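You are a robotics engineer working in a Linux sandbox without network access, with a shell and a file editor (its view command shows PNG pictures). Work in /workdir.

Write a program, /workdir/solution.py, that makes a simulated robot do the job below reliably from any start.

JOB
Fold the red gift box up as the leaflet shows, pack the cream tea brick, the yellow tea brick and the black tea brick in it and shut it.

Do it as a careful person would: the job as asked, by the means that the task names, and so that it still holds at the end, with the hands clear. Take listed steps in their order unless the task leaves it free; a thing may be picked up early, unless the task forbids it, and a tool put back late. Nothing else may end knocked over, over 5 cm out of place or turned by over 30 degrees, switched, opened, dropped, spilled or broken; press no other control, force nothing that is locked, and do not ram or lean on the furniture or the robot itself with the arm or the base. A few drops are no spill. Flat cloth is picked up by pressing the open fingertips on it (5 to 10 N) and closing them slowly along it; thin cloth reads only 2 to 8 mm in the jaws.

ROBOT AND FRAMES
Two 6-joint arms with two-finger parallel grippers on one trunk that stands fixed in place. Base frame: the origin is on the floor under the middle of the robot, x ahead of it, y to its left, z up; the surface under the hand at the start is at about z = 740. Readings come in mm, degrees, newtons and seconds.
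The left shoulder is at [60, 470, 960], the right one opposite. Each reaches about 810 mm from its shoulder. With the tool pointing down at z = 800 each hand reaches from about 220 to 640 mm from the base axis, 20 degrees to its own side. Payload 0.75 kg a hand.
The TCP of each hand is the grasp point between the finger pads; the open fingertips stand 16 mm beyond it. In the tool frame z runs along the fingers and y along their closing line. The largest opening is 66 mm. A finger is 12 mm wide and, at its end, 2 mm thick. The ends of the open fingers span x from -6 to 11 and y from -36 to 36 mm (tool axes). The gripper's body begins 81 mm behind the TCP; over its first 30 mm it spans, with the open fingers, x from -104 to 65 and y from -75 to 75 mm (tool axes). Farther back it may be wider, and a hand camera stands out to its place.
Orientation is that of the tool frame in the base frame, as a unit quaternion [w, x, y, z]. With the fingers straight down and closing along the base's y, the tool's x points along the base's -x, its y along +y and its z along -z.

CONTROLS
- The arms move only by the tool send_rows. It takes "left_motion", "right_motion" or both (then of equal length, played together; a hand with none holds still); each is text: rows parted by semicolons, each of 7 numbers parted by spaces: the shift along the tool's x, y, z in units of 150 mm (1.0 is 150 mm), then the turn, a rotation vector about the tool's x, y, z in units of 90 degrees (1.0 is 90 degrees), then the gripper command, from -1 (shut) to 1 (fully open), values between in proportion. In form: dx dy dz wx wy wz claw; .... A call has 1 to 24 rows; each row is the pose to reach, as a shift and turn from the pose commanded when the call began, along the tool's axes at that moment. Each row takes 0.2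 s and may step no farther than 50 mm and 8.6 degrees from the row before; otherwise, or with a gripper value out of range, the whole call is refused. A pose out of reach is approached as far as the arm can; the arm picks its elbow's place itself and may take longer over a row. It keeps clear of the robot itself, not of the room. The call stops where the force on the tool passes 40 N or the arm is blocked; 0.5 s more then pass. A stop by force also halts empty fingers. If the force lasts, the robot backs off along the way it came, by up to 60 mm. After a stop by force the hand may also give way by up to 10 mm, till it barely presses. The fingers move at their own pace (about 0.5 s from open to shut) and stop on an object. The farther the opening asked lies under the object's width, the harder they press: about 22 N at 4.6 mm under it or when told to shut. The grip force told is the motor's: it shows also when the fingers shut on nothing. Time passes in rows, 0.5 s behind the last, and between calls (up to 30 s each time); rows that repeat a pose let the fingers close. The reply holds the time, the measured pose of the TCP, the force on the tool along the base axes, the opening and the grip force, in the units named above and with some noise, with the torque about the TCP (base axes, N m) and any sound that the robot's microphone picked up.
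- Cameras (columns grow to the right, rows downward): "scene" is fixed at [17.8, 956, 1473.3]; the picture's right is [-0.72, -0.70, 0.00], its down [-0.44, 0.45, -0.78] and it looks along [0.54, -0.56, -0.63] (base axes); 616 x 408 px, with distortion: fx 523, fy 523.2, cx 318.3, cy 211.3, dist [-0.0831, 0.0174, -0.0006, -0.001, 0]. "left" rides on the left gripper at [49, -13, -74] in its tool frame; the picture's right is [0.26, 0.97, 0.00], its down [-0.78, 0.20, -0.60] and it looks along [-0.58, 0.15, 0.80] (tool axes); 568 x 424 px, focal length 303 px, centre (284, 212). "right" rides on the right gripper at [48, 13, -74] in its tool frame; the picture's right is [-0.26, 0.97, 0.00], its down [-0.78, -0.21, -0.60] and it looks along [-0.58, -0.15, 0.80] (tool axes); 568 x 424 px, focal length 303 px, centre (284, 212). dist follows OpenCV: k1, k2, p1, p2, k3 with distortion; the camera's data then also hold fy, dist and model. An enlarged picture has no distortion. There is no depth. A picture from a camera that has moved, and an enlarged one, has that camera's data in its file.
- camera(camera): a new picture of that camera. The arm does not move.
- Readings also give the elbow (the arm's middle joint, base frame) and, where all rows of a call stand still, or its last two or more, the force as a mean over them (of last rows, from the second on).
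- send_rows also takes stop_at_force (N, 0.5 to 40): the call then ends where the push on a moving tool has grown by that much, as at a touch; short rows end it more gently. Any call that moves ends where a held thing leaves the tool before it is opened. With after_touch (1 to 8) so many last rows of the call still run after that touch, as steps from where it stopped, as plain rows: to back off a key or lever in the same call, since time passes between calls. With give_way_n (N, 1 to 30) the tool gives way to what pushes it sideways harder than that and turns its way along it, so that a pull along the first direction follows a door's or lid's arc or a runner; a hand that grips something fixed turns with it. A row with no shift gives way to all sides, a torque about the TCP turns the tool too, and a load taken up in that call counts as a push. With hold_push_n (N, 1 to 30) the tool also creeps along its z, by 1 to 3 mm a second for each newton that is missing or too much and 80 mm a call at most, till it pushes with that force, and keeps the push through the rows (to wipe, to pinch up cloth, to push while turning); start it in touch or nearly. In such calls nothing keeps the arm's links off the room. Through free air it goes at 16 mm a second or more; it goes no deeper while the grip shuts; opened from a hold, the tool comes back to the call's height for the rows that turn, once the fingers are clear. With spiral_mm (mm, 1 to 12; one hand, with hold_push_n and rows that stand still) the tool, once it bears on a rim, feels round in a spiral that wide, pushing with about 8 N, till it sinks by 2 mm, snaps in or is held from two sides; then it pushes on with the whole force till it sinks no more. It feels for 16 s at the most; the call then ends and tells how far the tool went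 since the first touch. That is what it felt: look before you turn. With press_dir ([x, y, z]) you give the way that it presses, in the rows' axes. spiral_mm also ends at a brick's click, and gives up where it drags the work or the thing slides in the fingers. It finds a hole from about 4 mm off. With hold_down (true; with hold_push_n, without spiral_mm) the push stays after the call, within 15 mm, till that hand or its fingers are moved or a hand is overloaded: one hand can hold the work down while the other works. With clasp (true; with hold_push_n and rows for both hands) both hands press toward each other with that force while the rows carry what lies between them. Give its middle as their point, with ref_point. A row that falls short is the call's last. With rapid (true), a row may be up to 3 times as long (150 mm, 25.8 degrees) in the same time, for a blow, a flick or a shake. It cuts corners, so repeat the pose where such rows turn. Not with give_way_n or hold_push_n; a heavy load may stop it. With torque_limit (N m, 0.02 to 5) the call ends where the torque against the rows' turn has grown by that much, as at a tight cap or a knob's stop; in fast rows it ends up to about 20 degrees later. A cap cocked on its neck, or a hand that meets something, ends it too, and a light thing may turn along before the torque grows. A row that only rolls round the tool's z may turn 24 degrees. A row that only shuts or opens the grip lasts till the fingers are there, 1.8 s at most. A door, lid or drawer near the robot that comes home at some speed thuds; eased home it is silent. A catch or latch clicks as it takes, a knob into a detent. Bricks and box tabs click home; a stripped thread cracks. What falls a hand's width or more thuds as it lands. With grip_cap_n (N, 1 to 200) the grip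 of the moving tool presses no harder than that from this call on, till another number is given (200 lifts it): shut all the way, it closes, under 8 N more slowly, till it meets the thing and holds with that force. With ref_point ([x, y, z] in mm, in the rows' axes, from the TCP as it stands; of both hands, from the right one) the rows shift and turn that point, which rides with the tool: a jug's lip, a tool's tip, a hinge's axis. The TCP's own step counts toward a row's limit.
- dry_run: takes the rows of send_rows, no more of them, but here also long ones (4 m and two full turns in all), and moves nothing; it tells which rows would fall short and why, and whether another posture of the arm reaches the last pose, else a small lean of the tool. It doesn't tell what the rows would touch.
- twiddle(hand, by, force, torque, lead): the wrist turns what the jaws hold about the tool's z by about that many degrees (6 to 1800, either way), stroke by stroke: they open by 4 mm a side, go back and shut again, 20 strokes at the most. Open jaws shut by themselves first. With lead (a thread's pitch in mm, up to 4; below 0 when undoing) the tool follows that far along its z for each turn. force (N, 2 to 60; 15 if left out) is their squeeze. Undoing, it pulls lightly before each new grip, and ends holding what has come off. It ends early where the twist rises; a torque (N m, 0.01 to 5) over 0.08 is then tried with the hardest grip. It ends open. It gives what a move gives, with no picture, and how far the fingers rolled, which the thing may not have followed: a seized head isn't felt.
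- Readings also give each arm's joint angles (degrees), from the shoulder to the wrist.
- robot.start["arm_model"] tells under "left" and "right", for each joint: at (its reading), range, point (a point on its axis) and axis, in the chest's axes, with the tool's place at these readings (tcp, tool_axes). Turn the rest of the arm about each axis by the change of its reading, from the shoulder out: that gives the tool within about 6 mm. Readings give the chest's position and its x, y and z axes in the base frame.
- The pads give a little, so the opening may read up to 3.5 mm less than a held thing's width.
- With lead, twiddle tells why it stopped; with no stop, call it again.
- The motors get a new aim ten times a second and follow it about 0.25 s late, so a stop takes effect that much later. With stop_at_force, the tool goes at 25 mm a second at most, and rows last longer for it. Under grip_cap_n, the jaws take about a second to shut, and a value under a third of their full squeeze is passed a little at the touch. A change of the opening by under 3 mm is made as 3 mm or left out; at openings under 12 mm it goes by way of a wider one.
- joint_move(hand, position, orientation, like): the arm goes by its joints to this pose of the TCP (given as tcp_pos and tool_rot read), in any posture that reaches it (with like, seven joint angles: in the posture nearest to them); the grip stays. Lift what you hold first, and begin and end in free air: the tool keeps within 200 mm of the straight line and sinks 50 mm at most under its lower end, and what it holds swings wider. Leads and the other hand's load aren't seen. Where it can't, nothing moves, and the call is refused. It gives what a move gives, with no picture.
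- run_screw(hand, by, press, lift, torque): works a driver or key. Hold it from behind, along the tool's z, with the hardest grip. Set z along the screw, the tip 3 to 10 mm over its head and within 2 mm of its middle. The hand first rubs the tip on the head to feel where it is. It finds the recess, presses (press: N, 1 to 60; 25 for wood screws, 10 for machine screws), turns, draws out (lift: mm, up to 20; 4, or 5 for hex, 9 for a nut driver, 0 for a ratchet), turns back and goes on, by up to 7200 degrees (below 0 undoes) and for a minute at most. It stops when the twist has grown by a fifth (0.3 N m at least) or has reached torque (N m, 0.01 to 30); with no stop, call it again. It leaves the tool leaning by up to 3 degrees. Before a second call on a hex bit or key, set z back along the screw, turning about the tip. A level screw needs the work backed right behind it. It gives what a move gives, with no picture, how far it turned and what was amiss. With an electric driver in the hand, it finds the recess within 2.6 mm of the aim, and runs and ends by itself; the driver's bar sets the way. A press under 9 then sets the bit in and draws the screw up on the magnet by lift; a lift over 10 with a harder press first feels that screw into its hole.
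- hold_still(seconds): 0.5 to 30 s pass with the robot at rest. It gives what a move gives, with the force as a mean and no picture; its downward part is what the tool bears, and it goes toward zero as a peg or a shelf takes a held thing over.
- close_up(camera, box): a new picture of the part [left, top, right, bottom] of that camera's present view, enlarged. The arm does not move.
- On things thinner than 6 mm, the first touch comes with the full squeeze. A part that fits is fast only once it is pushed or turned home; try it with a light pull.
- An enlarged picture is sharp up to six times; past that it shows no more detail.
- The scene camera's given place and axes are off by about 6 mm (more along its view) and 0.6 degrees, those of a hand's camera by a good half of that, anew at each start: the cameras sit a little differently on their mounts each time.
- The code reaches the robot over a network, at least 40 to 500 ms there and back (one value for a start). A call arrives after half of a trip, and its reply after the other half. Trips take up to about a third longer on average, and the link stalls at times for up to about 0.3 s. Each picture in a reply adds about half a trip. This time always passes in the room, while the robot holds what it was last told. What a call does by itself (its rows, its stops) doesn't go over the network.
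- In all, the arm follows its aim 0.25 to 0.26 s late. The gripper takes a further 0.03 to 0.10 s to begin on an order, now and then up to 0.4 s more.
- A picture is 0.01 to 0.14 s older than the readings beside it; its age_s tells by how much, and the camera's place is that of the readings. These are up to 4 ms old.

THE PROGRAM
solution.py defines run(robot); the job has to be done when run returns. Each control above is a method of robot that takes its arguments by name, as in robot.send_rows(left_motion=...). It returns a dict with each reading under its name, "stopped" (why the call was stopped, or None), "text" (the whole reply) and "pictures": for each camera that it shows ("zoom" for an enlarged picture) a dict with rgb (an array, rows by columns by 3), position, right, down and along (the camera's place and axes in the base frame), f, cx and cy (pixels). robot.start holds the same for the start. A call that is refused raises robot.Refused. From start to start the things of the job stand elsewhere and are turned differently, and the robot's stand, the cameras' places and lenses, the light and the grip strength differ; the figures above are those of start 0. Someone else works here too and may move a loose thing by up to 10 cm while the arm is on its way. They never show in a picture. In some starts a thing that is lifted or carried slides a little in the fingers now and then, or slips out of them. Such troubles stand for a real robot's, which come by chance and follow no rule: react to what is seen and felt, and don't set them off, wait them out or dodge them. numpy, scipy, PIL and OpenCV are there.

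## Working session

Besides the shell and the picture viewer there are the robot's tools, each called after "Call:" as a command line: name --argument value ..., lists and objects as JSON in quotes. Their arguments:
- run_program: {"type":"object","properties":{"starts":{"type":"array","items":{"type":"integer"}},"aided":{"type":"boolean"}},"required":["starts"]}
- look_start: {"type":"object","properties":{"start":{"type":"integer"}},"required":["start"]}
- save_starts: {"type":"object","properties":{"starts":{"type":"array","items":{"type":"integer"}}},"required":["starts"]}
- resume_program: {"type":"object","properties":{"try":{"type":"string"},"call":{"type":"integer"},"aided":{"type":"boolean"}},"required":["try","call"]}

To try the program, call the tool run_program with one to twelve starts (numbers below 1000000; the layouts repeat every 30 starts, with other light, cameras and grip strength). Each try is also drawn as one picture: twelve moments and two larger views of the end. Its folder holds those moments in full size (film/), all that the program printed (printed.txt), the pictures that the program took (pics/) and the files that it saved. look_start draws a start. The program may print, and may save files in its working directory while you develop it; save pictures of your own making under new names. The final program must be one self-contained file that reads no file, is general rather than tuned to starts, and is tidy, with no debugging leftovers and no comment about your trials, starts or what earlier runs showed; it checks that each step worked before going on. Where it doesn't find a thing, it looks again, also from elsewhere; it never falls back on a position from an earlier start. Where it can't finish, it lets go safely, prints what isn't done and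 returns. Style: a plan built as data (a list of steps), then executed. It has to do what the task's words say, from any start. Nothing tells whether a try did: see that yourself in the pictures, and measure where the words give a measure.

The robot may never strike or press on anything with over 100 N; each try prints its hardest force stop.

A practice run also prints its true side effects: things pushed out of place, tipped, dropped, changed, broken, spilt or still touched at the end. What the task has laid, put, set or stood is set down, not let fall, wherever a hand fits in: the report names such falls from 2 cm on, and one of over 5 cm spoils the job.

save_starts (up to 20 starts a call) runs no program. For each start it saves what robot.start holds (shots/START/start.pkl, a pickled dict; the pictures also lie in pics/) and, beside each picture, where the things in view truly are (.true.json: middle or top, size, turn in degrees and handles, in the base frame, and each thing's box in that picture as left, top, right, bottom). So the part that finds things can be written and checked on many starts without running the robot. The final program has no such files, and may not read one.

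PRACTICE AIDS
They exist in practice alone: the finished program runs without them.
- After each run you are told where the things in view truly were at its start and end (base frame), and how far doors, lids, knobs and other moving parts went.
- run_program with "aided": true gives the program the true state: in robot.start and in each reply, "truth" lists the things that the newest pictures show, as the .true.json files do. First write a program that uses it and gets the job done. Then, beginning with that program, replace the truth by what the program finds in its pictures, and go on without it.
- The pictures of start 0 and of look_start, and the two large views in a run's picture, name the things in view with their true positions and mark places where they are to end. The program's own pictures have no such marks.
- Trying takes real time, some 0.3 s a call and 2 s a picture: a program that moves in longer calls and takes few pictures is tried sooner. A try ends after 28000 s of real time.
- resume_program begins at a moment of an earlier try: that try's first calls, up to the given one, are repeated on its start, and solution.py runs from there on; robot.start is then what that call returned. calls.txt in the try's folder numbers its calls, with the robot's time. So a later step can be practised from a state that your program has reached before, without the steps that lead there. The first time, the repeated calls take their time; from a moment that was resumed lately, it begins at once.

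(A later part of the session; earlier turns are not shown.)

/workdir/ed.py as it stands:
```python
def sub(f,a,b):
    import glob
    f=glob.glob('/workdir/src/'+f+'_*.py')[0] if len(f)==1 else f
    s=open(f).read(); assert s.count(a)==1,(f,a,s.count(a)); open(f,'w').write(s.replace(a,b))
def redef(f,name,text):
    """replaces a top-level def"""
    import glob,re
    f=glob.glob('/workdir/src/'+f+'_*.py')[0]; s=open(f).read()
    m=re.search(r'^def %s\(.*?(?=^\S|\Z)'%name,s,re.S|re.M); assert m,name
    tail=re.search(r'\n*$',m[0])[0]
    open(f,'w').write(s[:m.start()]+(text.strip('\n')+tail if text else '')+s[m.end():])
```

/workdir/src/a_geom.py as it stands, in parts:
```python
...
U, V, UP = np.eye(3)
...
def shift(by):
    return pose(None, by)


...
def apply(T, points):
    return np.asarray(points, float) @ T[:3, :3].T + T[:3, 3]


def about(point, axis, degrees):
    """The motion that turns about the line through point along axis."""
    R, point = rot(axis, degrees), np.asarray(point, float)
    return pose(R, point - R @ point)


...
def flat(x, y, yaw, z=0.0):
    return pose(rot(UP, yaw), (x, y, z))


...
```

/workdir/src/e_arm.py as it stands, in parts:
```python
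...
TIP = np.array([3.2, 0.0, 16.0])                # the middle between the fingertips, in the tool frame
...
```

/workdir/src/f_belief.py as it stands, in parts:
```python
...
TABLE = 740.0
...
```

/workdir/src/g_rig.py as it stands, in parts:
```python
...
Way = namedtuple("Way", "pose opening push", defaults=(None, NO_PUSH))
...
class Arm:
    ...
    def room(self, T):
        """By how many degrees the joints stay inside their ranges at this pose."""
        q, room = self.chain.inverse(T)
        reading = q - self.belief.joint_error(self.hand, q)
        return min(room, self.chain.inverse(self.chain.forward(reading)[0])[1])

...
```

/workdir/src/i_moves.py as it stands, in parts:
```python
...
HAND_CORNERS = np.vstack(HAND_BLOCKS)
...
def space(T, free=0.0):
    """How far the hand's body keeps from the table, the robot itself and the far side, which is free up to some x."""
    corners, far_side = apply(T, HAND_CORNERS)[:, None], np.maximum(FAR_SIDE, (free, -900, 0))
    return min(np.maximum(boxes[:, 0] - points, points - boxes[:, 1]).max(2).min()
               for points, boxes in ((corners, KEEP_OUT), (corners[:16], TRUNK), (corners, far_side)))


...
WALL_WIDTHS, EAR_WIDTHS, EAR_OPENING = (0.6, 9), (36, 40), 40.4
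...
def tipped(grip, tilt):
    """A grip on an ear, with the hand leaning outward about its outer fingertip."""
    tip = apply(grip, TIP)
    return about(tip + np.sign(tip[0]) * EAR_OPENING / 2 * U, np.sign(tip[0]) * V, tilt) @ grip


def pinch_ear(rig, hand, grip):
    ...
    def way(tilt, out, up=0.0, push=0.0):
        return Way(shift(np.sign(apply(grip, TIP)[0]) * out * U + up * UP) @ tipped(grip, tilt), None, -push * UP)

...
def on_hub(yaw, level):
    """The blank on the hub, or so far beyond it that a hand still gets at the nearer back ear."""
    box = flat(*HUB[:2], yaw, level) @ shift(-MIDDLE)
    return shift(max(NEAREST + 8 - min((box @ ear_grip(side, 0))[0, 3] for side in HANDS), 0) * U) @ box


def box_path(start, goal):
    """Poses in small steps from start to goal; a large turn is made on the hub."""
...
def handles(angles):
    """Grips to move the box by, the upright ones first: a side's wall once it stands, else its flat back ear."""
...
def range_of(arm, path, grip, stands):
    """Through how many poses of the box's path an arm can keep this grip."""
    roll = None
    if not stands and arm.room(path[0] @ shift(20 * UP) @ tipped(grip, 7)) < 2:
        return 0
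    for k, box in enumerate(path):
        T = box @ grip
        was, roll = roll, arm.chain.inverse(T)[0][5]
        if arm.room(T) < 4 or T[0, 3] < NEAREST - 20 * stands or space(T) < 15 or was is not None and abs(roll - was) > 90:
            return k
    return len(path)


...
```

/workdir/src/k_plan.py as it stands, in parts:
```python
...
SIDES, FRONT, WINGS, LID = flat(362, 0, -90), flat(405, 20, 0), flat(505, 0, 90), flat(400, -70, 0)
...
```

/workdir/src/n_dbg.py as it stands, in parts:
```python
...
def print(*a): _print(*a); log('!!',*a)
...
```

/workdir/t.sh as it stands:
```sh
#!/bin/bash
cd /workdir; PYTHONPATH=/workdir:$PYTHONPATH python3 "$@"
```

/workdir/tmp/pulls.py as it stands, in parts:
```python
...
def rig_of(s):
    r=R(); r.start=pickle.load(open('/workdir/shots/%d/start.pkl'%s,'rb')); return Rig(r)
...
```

```bash
cd /workdir && grep -h "short" runs/114_start18/log.txt | cut -c1-420; grep -h -E "draw_near" runs/114_start*/trace.txt | grep -v -E "allows|swing|travel|rise|withdraw" | cut -c1-170; awk '/== 4 /,0' runs/114_start18/trace.txt | grep -v -E "tour|see_box|read_box|calibrate|refind" | cut -c1-170 | head -90
```

```text
   [73] allows<can_travel<carrying_plan ['right hand would fall short: row 10, 11, 12, 13, 14 (row 10: joint 6 at its end (1 is at the shoulder); short by 15.0 mm and 147.0 degrees; another posture of the arm reaches the last pose)']
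   [136] send<slide_in<pinch_ear ["left hand out of reach, approached as far as the arm can: row 1 (row 1: the arm would meet the robot's body; short by 7.0 mm and 0.0 degrees)"]
!! calibrate the arms at the work place: a hand fell short of its pose
104 145s send<draw_near<drag_brick r[342 9 24] lag[0 -3 -6] w0.0 F[1 -2 9 26] | 
105 148s send<draw_near<drag_brick r[323 -114 23] lag[-1 3 1] w0.0 F[-2 13 6 26] | 
91 126s send<draw_near<bring l[-2 2 2] lag[2 -2 -0] w0.0 F[0 1 14 23] | 
92 128s send<draw_near<bring l[-24 -123 0] lag[-2 -4 1] w0.0 F[-3 14 14 23] | x=401 y=187
113 162s send<draw_near<bring l[0 2 2] lag[0 -2 -1] w0.0 F[0 2 14 26] | z=741
114 165s send<draw_near<bring l[-25 -123 2] lag[-4 -4 0] w0.0 F[-3 16 14 26] | x=422 y=70 yaw=18
69 95s send<draw_near<drag_brick r[352 266 19] lag[-2 0 -1] w0.0 F[7 -8 9 25] | 
70 98s send<draw_near<drag_brick r[330 146 19] lag[-1 2 1] w0.0 F[-7 9 2 26] | 
109 152s send<draw_near<drag_brick r[190 230 19] lag[-1 0 -1] w0.0 F[11 -8 10 25] | 
110 154s send<draw_near<drag_brick r[267 126 1] lag[-9 6 18] w0.0 F[-10 9 -6 25] | 
130 182s send<draw_near<drag_brick r[189 219 22] lag[1 0 -4] w0.0 F[15 -12 10 25] | 
131 185s send<draw_near<drag_brick r[260 121 21] lag[-1 0 0] w0.0 F[-11 9 5 25] | 
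87 120s send<swing<stow r[-286 -653 252] lag[0 0 2] w65.9 F[11 -1 2 0] | 
88 120s allows<can_travel<draw_near | 
89 123s send<swing<travel l[0 0 100] lag[0 0 0] w0.0 F[1 -1 4 23] | 
90 124s send<travel<draw_near l[-1 1 14] lag[1 -1 -0] w0.0 F[0 -2 4 22] | 
91 126s send<draw_near<bring l[-2 2 2] lag[2 -2 -0] w0.0 F[0 1 14 23] | 
92 128s send<draw_near<bring l[-24 -123 0] lag[-2 -4 1] w0.0 F[-3 14 14 23] | x=401 y=187
93 130s send<withdraw<draw_near l[-28 -124 42] lag[1 -1 0] w0.0 F[5 -9 -6 22] | y=186 z=742
94 131s send<rise<draw_near l[-29 -125 99] lag[1 0 1] w0.0 F[-1 0 -7 23] | 
95 132s send<swing<stow r[-289 -653 252] lag[2 0 2] w65.9 F[7 0 -1 0] | 
97 135s send<swing<face l[-49 116 223] lag[-2 -1 0] w65.9 F[6 -6 -1 0] | 
100 138s send<swing<face l[-150 209 286] lag[0 -1 0] w65.9 F[3 -5 4 0] | 
102 141s send<swing<stow l[ 0 136 254] lag[1 -1 0] w65.9 F[-8 4 -3 0] | 
104 146s send<swing<face r[-133 -127 219] lag[0 0 1] w65.9 F[-17 -18 -6 0] | 
107 148s send<swing<face r[-169 -167 267] lag[0 0 2] w65.9 F[15 16 6 0] | 
   seek_box llrr 933/961 
   seek_box llrr 263/783 
   seek_box llrr 933/961 
   seek_box llrr 261/784 
   seek_box llrr 935/961 
   seek_box llrr 264/783 
   seek_box llrr 935/961 
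   seek_box llrr 264/783 
   read True 4.2s misfits []
109 156s send<swing<stow r[-265 -545 254] lag[-1 -1 1] w65.9 F[12 -1 1 0] | 
110 156s allows<can_travel<draw_near | 
111 159s send<swing<travel l[1 1 99] lag[-1 -1 1] w0.0 F[-6 8 2 26] | 
112 161s send<travel<draw_near l[1 0 12] lag[-1 0 2] w0.0 F[2 -2 4 26] | 
113 162s send<draw_near<bring l[0 2 2] lag[0 -2 -1] w0.0 F[0 2 14 26] | z=741
114 165s send<draw_near<bring l[-25 -123 2] lag[-4 -4 0] w0.0 F[-3 16 14 26] | x=422 y=70 yaw=18
115 166s send<withdraw<draw_near l[-30 -124 40] lag[1 -1 2] w0.0 F[4 -9 -6 26] | x=421 y=69 z=742
116 168s send<rise<draw_near l[-31 -125 99] lag[1 0 1] w0.0 F[-1 0 -5 26] | 
117 168s send<swing<stow r[-268 -545 254] lag[2 0 1] w65.9 F[6 -1 0 0] | 
119 172s send<swing<face l[-37 124 222] lag[0 0 1] w65.9 F[7 -9 0 0] | 
122 174s send<swing<face l[-113 236 286] lag[1 1 1] w65.9 F[6 -5 4 0] | 
124 177s send<swing<stow l[14 246 253] lag[0 0 1] w65.9 F[-7 3 -5 0] | 
126 181s send<swing<face r[-114 -83 230] lag[2 0 -0] w65.9 F[-17 -17 -6 0] | 
129 183s send<swing<face r[-145 -117 284] lag[0 0 2] w65.9 F[17 14 8 0] | 
   seek_box llrr 934/946 
   seek_box llrr 273/780 
   seek_box llrr 935/946 
   seek_box llrr 273/780 
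   seek_box llrr 934/946 
   seek_box llrr 276/780 
   seek_box llrr 934/946 
   seek_box llrr 276/780 
   read True 4.1s misfits []
131 191s send<swing<stow r[-232 -435 254] lag[-2 0 1] w65.9 F[11 -1 2 0] | 
132 194s send<swing<travel l[-134 78 100] lag[-2 0 -0] w48.8 F[-1 7 3 0] | 
133 196s send<travel<approach l[-134 78 22] lag[-1 0 1] w48.8 F[1 -2 4 0] | 
134 196s take_of_box<look<approach | 
   look l 110/117 [ 2.6 -1.8  0.7] d0.009
135 198s send<pinch_ear<bring l[-136 79 10] lag[1 -1 1] w40.7 F[0 -1 4 0] | 
136 199s send<slide_in<pinch_ear l[-136 80 8] lag[1 -2 -5] w40.7 F[0 -1 5 0] | 
137 200s anchor<slide_in<pinch_ear l[-136 80 8] lag[0 0 1] w40.7 F[0 -2 -2 0] | 
138 200s anchor<slide_in<pinch_ear r[-232 -436 254] lag[0 0 -0] w65.9 F[0 1 -1 0] | 
139 201s send<loosen<let_go r[-232 -436 254] lag[0 0 -0] w65.9 F[1 2 0 0] | 
140 202s send<loosen<let_go l[-137 80 8] lag[0 0 0] w65.9 F[-1 -2 0 0] | 
141 204s send<withdraw<back_off l[-146 94 75] lag[1 0 1] w65.9 F[ 2 -10 -5 0] | 
142 206s send<rise<let_go l[-146 93 189] lag[2 1 1] w65.9 F[1 -1 -6 0] | 
143 207s send<swing<stow r[-233 -436 254] lag[1 0 1] w65.9 F[8 -1 0 0] | 
145 208s send<swing<face l[-26 129 223] lag[1 0 1] w65.9 F[-5 10 -4 0] | 
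148 211s send<swing<face l[-86 250 284] lag[0 0 2] w65.9 F[3 -7 5 0] | 
150 214s send<swing<stow l[25 362 254] lag[2 0 1] w65.9 F[-6 3 -3 0] | 
152 218s send<swing<face r[-88 -44 229] lag[2 -1 2] w65.9 F[-17 -14 -8 0] | 
155 220s send<swing<face r[-156 -106 284] lag[0 0 2] w65.9 F[12 10 5 0] | 
   read True 0.6s misfits []
157 224s send<swing<stow r[-235 -435 253] lag[1 0 2] w65.9 F[11 0 3 0] | 
158 227s send<swing<travel l[-135 77 101] lag[0 1 -1] w48.8 F[-1 9 2 0] | 
159 229s send<travel<approach l[-136 78 23] lag[1 0 -0] w48.8 F[1 -3 5 0] | 
160 229s take_of_box<look<approach | 
   look l 114/121 [ 1.3 -2.2  0.4] d0.004
161 231s send<pinch_ear<bring l[-137 80 9] lag[1 -2 2] w40.7 F[-1 9 3 0] | 
162 232s send<slide_in<pinch_ear l[-137 80 2] lag[1 -2 0] w40.7 F[0 -1 11 0] | 
163 233s send<slide_in<pinch_ear l[-133 79 3] lag[1 -1 0] w40.7 F[-1 8 4 0] | 
164 234s send<slide_in<pinch_ear l[-130 79 3] lag[1 -1 -0] w40.7 F[-2 9 3 0] | 
165 235s send<slide_in<pinch_ear l[-124 79 3] lag[1 -1 -0] w40.7 F[-2 9 3 0] | 
166 237s send<pinch_ear<bring l[-121 79 -0] lag[1 -1 -0] w40.7 F[-5 13 9 0] | x=423 y=70
167 238s send<pinch<pinch_ear l[-120 79 -0] lag[1 -1 0] w38.5 F[ 3 -10 -1 15] | x=424
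168 242s send<bring l[-130 51 6] lag[3 13 -5] w38.5 F[ 3 -14 -6 16] | ls=-2 x=372 y=-39 z=745 yaw=-21 tilt=2
169 243s send<bring l[-128 65 0] lag[1 0 1] w38.5 F[1 -3 3 16] | ls=-1 x=353 y=-37 z=742 yaw=-29 tilt=0
170 244s send<release<bring l[-125 78 -0] lag[1 0 1] w42.5 F[0 0 7 0] | 
171 246s send<withdraw<release l[-124 77 41] lag[0 1 0] w42.5 F[-2 1 -6 0] | y=-36
172 247s send<rise<bring l[-124 79 100] lag[-1 -1 0] w42.5 F[-2 0 -6 0] | 
173 248s send<swing<stow r[160 -351 253] lag[2 3 2] w65.9 F[4 3 -1 0] | 
175 251s send<swing<face l[-68 97 223] lag[0 0 0] w65.5 F[-13 6 -3 0] | 
178 254s send<swing<face l[-190 159 285] lag[1 0 1] w65.5 F[9 -4 4 0] | 
180 257s send<swing<stow l[-235 392 253] lag[-1 1 2] w65.5 F[2 -1 2 0] | 
182 260s send<swing<face r[ 2 -37 223] lag[2 1 1] w65.9 F[-3 -17 -3 0] | 
185 263s send<swing<face r[ -9 -171 284] lag[0 0 2] w65.9 F[0 12 4 0] | 
   read True 0.7s misfits []
```

```bash
cd /workdir && cat tmp/pulls.py; echo ------; cat tmp/pulls2.py; echo -----; sed -n 1,30p dev.py
```

```text
from dev import *
import dev
CART={0:(820,-90),1:(728,-195),2:(618,-89),3:(740,-117),4:(722,-222),5:(720,-137),6:(820,-90),7:(713,-200),8:(665,-100),9:(668,-189),10:(715,-39),11:(730,-122),12:(645,-195),13:(642,-195),14:(698,-152),15:(672,-65),16:(618,-139),17:(680,-42),18:(657,-62),19:(668,-100),20:(710,-137),21:(687,-143),22:(672,-137),23:(692,-147),24:(618,-239),25:(660,-102),26:(618,-139),27:(618,-39),28:(618,-139),29:(668,-102)}
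LEAF={0:(800,300),1:(695,270),2:(630,320),3:(715,320),4:(690,240),5:(660,305),6:(800,300),7:(630,262),8:(640,297),9:(640,280),10:(680,430),11:(680,230),12:(625,262),13:(615,262),14:(585,335),15:(665,395),16:(555,265),17:(670,430),18:(640,345),19:(635,280),20:(685,300),21:(650,255),22:(640,300),23:(655,297),24:(565,140),25:(640,350),26:(510,290),27:(595,375),28:(510,281),29:(640,312)}
def truth(s):
    j=json.load(open('shots/%d/pics/000_scene.true.json'%s)); L=j if isinstance(j,list) else j['things']
    b=[t for t in L if t['name']=='red gift box'][0]; return flat(*b['centre'][:2],b['yaw'],TABLE),[flat(*t['centre'][:2],t['yaw'],TABLE) for t in L if t['name']=='tea brick']
class R: pass
def rig_of(s):
    r=R(); r.start=pickle.load(open('/workdir/shots/%d/start.pkl'%s,'rb')); return Rig(r)
def gap(P,c,sg):
    d=np.c_[c[0]-P[:,0],sg*(c[1]-P[:,1])]; return (np.linalg.norm(np.maximum(d,0),axis=1)+np.minimum(d.max(1),0)).min()
def sim(rig,box,place,angles,hub,cart,leaf):
    pts=place_points(panel_poses(angles),RIM,RIM_OWNER); out=[]; g=[999,999]
    for _ in range(8):
        if is_at(box,place): return out,np.round(g)
        whole=box_path(box,shift(TABLE*UP)@place)
        options=[(whole[:range_of(arm,whole,grip,stands)],hand,stands,grip) for stands,grip in handles(angles) for hand,arm in rig.arms.items()]
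        path,hand,stands,grip=max(options,key=lambda o:len(o[0]))
        if len(path)<min(4 if np.linalg.norm((on_hub(yaw_of(box),TABLE)-box)[:3,3])<30 else 12,len(whole)):
            out.append('DRAG'+str([len(drags(a,apply(box,UP),limited((on_hub(yaw_of(box),TABLE)-box)[:3,3],130))) for a in rig.arms.values()])); box=shift(limited((on_hub(yaw_of(box),TABLE)-box)[:3,3],130))@box; continue
        for b in path[1:]:
            P=apply(b,pts); g=np.minimum(g,[gap(P,cart,-1),gap(P,leaf,1)])
        out.append('%s%s%d/%d'%(hand[0],'R' if grip[0,3]>0 else 'L',len(path),len(whole))); box=path[-1]
    return out+['FAIL'],g
if __name__=='__main__':
    rig=rig_of(0); A=dict(rig.belief.angles)
    for s in range(30):
        b,_=truth(s); print(s,b[:2,3].round(),round(yaw_of(b)),sim(rig,b,SIDES,A,HUB,CART[s],LEAF[s]))
    B={**A,'left side':88,'right side':88,**{f:88 for f in FOLDS if 'ear' in f}}
    for hub in (HUB,): print(sim(rig,shift(TABLE*UP)@SIDES,FRONT,B,hub,CART[27],LEAF[24]))
    B.update(front=89,top=90,inner=90); print(sim(rig,shift(TABLE*UP)@FRONT,WINGS,B,HUB,CART[27],LEAF[24]))
    B.update({'left wing':90,'right wing':90}); print(sim(rig,shift(TABLE*UP)@WINGS,LID,B,HUB,CART[27],LEAF[24]))
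------
exec(open('tmp/pulls.py').read().split("if __name__")[0])
rig=rig_of(0); A=dict(rig.belief.angles); rng=np.random.default_rng(0)
from collections import Counter
c=Counter()
for k in range(150):
    b=flat(rng.uniform(240,590),rng.uniform(-20,400),rng.uniform(-180,180),TABLE)
    o,_=sim(rig,b,SIDES,A,HUB,CART[0],LEAF[0]); c[len(o)]+=1
    if 'FAIL' in o or len(o)>3: print(b[:2,3].round(),round(yaw_of(b)),o)
print(c)
-----
# offline helpers
import json,pickle,glob,os,sys
from PIL import Image
for f in sorted(glob.glob('/workdir/src/[a-m]_*.py')): exec(open(f).read())
def loadpic(path):
    j=json.load(open(path+'.json')); j['rgb']=np.asarray(Image.open(path+'.png').convert('RGB')); return j
def lastrun(): return sorted(glob.glob('/workdir/runs/*'))[-1]
def mosaic(ims,cols,out='/workdir/tmp/a.png',scale=1):
    h=max(i.shape[0] for i in ims); w=max(i.shape[1] for i in ims)
    W=np.zeros((h*((len(ims)+cols-1)//cols),w*cols,3),'uint8')
    for k,i in enumerate(ims):
        if i.ndim==2: i=np.dstack([i]*3)
        W[h*(k//cols):h*(k//cols)+i.shape[0],w*(k%cols):w*(k%cols)+i.shape[1]]=i
    if scale!=1: W=cv2.resize(W,None,fx=scale,fy=scale,interpolation=cv2.INTER_AREA if scale<1 else cv2.INTER_CUBIC)
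    Image.fromarray(W).save(out)
np.set_printoptions(precision=2,suppress=True,linewidth=170)
```

```bash
cd /workdir && cat > tmp/sp.py <<'EOF'
exec(open('tmp/pulls.py').read().split("if __name__")[0])
rig=rig_of(0); A=dict(rig.belief.angles)
box=flat(422,70,18,TABLE)
whole=box_path(box,shift(TABLE*UP)@SIDES)
def first(box,grip): return box@shift(np.sign(apply(grip,TIP)[0])*11*U)@tipped(grip,7)
for stands,grip in handles(A):
    for hand,arm in rig.arms.items():
        n=range_of(arm,whole,grip,stands)
        if n: T=first(box,grip); print(hand,n,len(whole),apply(grip,TIP).round(),grip[:3,2].round(2),(box@grip)[:3,3].round(),'space %.0f %.0f'%(space(box@grip),space(T)), apply(T,HAND_CORNERS)[:16].min(0).round(), apply(T,HAND_CORNERS)[16:].min(0).round())
print('on hub:')
for yaw in range(0,360,15):
    box=on_hub(yaw,TABLE); whole=box_path(box,shift(TABLE*UP)@SIDES)
    o=[(range_of(arm,whole,grip,stands),hand[0],round(space(first(box,grip))),round((box@grip)[0,3])) for stands,grip in handles(A) for hand,arm in rig.arms.items()]
    print(yaw,len(whole),sorted([x for x in o if x[0]],key=lambda x:-x[0])[:5])
EOF
./t.sh tmp/sp.py
```

```text
left 23 43 [-124.   78.    0.] [ 0.  0. -1.] [281. 103. 756.] space 18 -3 [173.  37. 816.] [204. -43. 847.]
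left 21 43 [-124.   78.    1.] [ 0.    0.21 -0.98] [282. 100. 756.] space 25 3 [181.  13. 820.] [219. -72. 817.]
right 19 43 [-124.   78.    1.] [ 0.    0.21 -0.98] [282. 100. 756.] space 25 3 [181.  13. 820.] [219. -72. 817.]
right 19 43 [-124.   78.    2.] [ 0.    0.37 -0.93] [281. 103. 758.] space 28 6 [186.  -2. 790.] [201. -21. 846.]
left 8 43 [-124.   78.    2.] [ 0.    0.37 -0.93] [283.  97. 756.] space 30 8 [188.  -5. 810.] [231. -90. 789.]
right 19 43 [-124.   78.    2.] [ 0.    0.37 -0.93] [283.  97. 756.] space 30 8 [188.  -5. 810.] [231. -90. 789.]
on hub:
0 29 [(29, 'l', 11, 288), (29, 'l', 10, 288), (29, 'l', 10, 288), (29, 'l', 9, 288), (27, 'l', 10, 288)]
15 33 [(33, 'l', 2, 289), (33, 'l', -2, 288), (16, 'r', 9, 289), (13, 'l', 6, 290), (11, 'l', 11, 290)]
30 37 [(37, 'l', -1, 290), (20, 'r', 16, 290), (17, 'l', 9, 291), (14, 'r', 6, 288), (13, 'r', 9, 291)]
45 40 [(40, 'l', 3, 290), (23, 'r', 28, 290), (20, 'l', 18, 293), (17, 'r', 33, 295), (16, 'r', 18, 293)]
60 44 [(44, 'l', 14, 291), (27, 'r', 39, 291), (21, 'r', 48, 296), (20, 'r', 31, 294), (20, 'r', 50, 293)]
75 48 [(31, 'r', 39, 311), (25, 'r', 75, 317), (24, 'r', 58, 314), (24, 'r', 50, 314), (24, 'r', 49, 320)]
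90 52 [(35, 'r', 49, 342), (29, 'r', 77, 348), (28, 'r', 76, 345), (28, 'r', 50, 345), (28, 'r', 49, 351)]
105 48 [(32, 'l', 39, 311), (25, 'l', 75, 317), (24, 'l', 58, 314), (24, 'l', 50, 314), (24, 'l', 49, 320)]
120 44 [(28, 'l', 39, 291), (21, 'l', 48, 296), (20, 'l', 31, 294), (20, 'l', 50, 293), (20, 'l', 49, 299)]
135 40 [(40, 'r', 3, 290), (25, 'l', 28, 290), (17, 'l', 33, 295), (16, 'l', 18, 293), (16, 'l', 41, 292)]
150 37 [(37, 'r', -1, 290), (21, 'l', 16, 290), (17, 'r', 9, 291), (15, 'l', 6, 288), (13, 'l', 9, 291)]
165 33 [(33, 'r', 2, 289), (33, 'r', -2, 288), (17, 'l', 9, 289), (13, 'r', 6, 290), (11, 'l', 5, 288)]
180 29 [(29, 'r', 11, 288), (29, 'r', 10, 288), (29, 'r', 10, 288), (29, 'r', 9, 288), (28, 'r', 10, 288)]
195 25 [(25, 'r', 5, 288), (25, 'r', 8, 287), (25, 'r', 0, 287), (25, 'r', 12, 288), (24, 'r', 9, 289)]
210 30 [(30, 'r', 6, 288), (30, 'r', 12, 286), (30, 'l', 19, 501), (30, 'r', 21, 288), (30, 'l', 29, 500)]
225 18 [(18, 'l', 30, 483), (18, 'r', 31, 308), (18, 'r', 39, 306), (18, 'l', 47, 481), (18, 'r', 17, 305)]
240 14 [(14, 'l', 42, 463), (14, 'r', 76, 339), (14, 'r', 12, 333), (14, 'l', 49, 460), (14, 'r', 39, 336)]
255 5 [(5, 'l', 29, 436), (5, 'l', 74, 430), (5, 'r', 76, 372), (5, 'r', 43, 366), (5, 'l', 61, 433)]
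270 5 [(5, 'l', 70, 405), (5, 'l', 76, 399), (5, 'r', 76, 405), (5, 'r', 76, 399), (5, 'l', 63, 402)]
285 5 [(5, 'l', 75, 372), (5, 'l', 43, 366), (5, 'r', 41, 436), (5, 'r', 76, 430), (5, 'l', 63, 369)]
300 14 [(14, 'l', 76, 339), (14, 'l', 12, 333), (14, 'r', 14, 463), (14, 'r', 76, 457), (14, 'l', 39, 336)]
315 18 [(18, 'l', 31, 308), (18, 'l', 39, 306), (18, 'l', 17, 305), (18, 'r', 24, 481), (18, 'l', 50, 308)]
330 26 [(26, 'l', 6, 288), (26, 'l', 12, 286), (26, 'r', 26, 501), (26, 'l', 21, 288), (26, 'r', 35, 500)]
345 25 [(25, 'l', 5, 288), (25, 'l', 8, 287), (25, 'l', 0, 287), (25, 'l', 12, 288), (23, 'l', 9, 289)]
```

```bash
cd /workdir && python3 - <<'EOF'
from ed import *
redef('i','tipped','''def tipped(grip, tilt, out):
    """A grip on an ear, with the hand leaning outward about its outer fingertip and shifted outward."""
    tip = apply(grip, TIP)
    s = np.sign(tip[0])
    return shift(s * out * U) @ about(tip + s * EAR_OPENING / 2 * U, s * V, tilt) @ grip
''')
sub('i','''        return Way(shift(np.sign(apply(grip, TIP)[0]) * out * U + up * UP) @ tipped(grip, tilt), None, -push * UP)''',
'''        return Way(shift(up * UP) @ tipped(grip, tilt, out), None, -push * UP)''')
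sub('i','''    roll = None
    if not stands and arm.room(path[0] @ shift(20 * UP) @ tipped(grip, 7)) < 2:
''','''    roll, first = None, path[0] @ tipped(grip, 7, 11)
    if not stands and (arm.room(shift(20 * UP) @ first) < 2 or space(first) < 5):
''')
EOF
grep -n "tipped" src/*.py; ./t.sh tmp/pulls.py; ./t.sh tmp/pulls2.py
```

```text
src/i_moves.py:198:def tipped(grip, tilt, out):
src/i_moves.py:206:    """The outer fingertip nudges the ear's edge, which puts the inner one over the slit beside the ear; that is then tipped in.
src/i_moves.py:211:        return Way(shift(up * UP) @ tipped(grip, tilt, out), None, -push * UP)
src/i_moves.py:258:    roll, first = None, path[0] @ tipped(grip, 7, 11)
0 [381. 175.] -75 (['lL16/16'], array([202., 185.]))
1 [387. 236.] -19 (['lL47/47'], array([160., 118.]))
2 [371. 260.] 7 (['DRAG[501, 0]', 'DRAG[308, 37]', 'DRAG[171, 283]', 'lL31/31'], array([  8., 167.]))
3 [504. 251.] 17 (['lL58/58'], array([128.,  82.]))
4 [361.  93.] 20 (['lR16/46', 'rL15/32', 'lL19/19'], array([162., 165.]))
5 [376. 238.] -142 (['lR20/36', 'lL18/18'], array([118., 132.]))
6 [385. 167.] -95 (['lL16/16'], array([202., 178.]))
7 [448. 174.] 41 (['lL56/56'], array([139.,  57.]))
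8 [295. 180.] -66 (['lL29/29'], array([ 52., 110.]))
9 [430. 183.] 19 (['lL30/52', 'lL24/24'], array([101.,  88.]))
10 [475. 286.] -21 (['lL52/52'], array([97., 23.]))
11 [417. 331.] 42 (['lR40/70', 'rL15/32', 'lL19/19'], array([120.,  80.]))
12 [406. 112.] 31 (['lR19/49', 'rL15/32', 'lL19/19'], array([ 80., 123.]))
13 [295. 214.] 11 (['lR25/55', 'rL15/32', 'lL19/19'], array([ 90., 115.]))
14 [372. 212.] -50 (['lL37/37'], array([109.,  -3.]))
15 [490. 231.] 3 (['lL53/53'], array([54., 53.]))
16 [312. 222.] -167 (['lL16/41', 'rR26/26'], array([56., 78.]))
17 [406. 301.] -121 (['lR25/37', 'lL14/14'], array([ 62., 124.]))
18 [377. 296.] 20 (['DRAG[508, 0]', 'DRAG[370, 2]', 'DRAG[146, 180]', 'rL17/34', 'lL19/19'], array([ 39., 193.]))
19 [427. 210.] 11 (['lL53/53'], array([55., 74.]))
20 [442. 213.] -76 (['lL20/20'], array([109.,   7.]))
21 [374. 186.] -10 (['DRAG[434, 0]', 'DRAG[187, 176]', 'lL27/27'], array([ 94., 139.]))
22 [422. 183.] -21 (['lL42/42'], array([79., 26.]))
23 [358. 207.] -119 (['lR16/29', 'lL14/14'], array([101., 101.]))
24 [286.  60.] 11 (['lR16/46', 'rL15/32', 'lL19/19'], array([93.,  9.]))
25 [328. 130.] -111 (['lL20/20'], array([ 48., 195.]))
26 [286. 126.] -99 (['lL14/14'], array([56., 70.]))
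27 [448. 191.] 44 (['lL58/58'], array([ 0., 96.]))
28 [270. 237.] 33 (['lR33/63', 'rL15/32', 'lL19/19'], array([26., 71.]))
29 [400. 256.] 40 (['lR33/63', 'rL15/32', 'lL19/19'], array([56., 82.]))
(['lL34/34'], array([10.,  9.]))
(['rL38/38'], array([49., 19.]))
(['rL35/35'], array([60., 37.]))
[246. 322.] 149 ['lL20/64', 'rL15/45', 'lR16/32', 'lL18/18']
[301. 343.] 15 ['lR32/66', 'DRAG[159, 319]', 'rL16/33', 'lL19/19']
[410. 354.] 156 ['DRAG[453, 0]', 'DRAG[409, 0]', 'lR22/38', 'lL18/18']
[269. 330.] 103 ['DRAG[349, 0]', 'rL31/66', 'lR22/37', 'lL17/17']
[394. 381.] 0 ['DRAG[490, 0]', 'DRAG[465, 0]', 'DRAG[272, 51]', 'lL31/31']
[292. 389.] 140 ['lL23/70', 'rL18/48', 'lR16/32', 'lL18/18']
[378. 362.] 22 ['lR12/68', 'DRAG[453, 0]', 'DRAG[170, 51]', 'rL19/36', 'lL19/19']
[304. 384.] 108 ['DRAG[454, 0]', 'lL15/67', 'lR30/53', 'rR25/25']
[367. 155.] 15 ['DRAG[370, 39]', 'DRAG[161, 215]', 'rL16/33', 'lL19/19']
[378. 397.] 153 ['lL18/65', 'DRAG[391, 0]', 'lR21/37', 'lL18/18']
[293. 228.] 71 ['DRAG[403, 0]', 'lR27/58', 'rL16/33', 'lL19/19']
[301. 226.] 165 ['lL13/51', 'DRAG[397, 70]', 'lR17/33', 'lL18/18']
Counter({2: 65, 1: 40, 3: 33, 4: 11, 5: 1})
```

```bash
cd /workdir && cat src/[a-k]_*.py > solution.py && mkdir -p snap/115 && cp src/*.py solution.py snap/115/ && awk 'length>128' solution.py; python3 - <<'EOF'
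import ast,re
src=open('/workdir/solution.py').read(); t=ast.parse(src)
names=[n.name for n in ast.walk(t) if isinstance(n,(ast.FunctionDef,ast.ClassDef))]+[x.id for n in t.body if isinstance(n,ast.Assign) for tg in n.targets for x in ast.walk(tg) if isinstance(x,ast.Name)]
print([n for n in set(names) if len(re.findall(r'\b'+n+r'\b',src))<2]); print(re.findall(r'open\(|truth|pickle|debug',src))
EOF
```

```text
[]
[]
```

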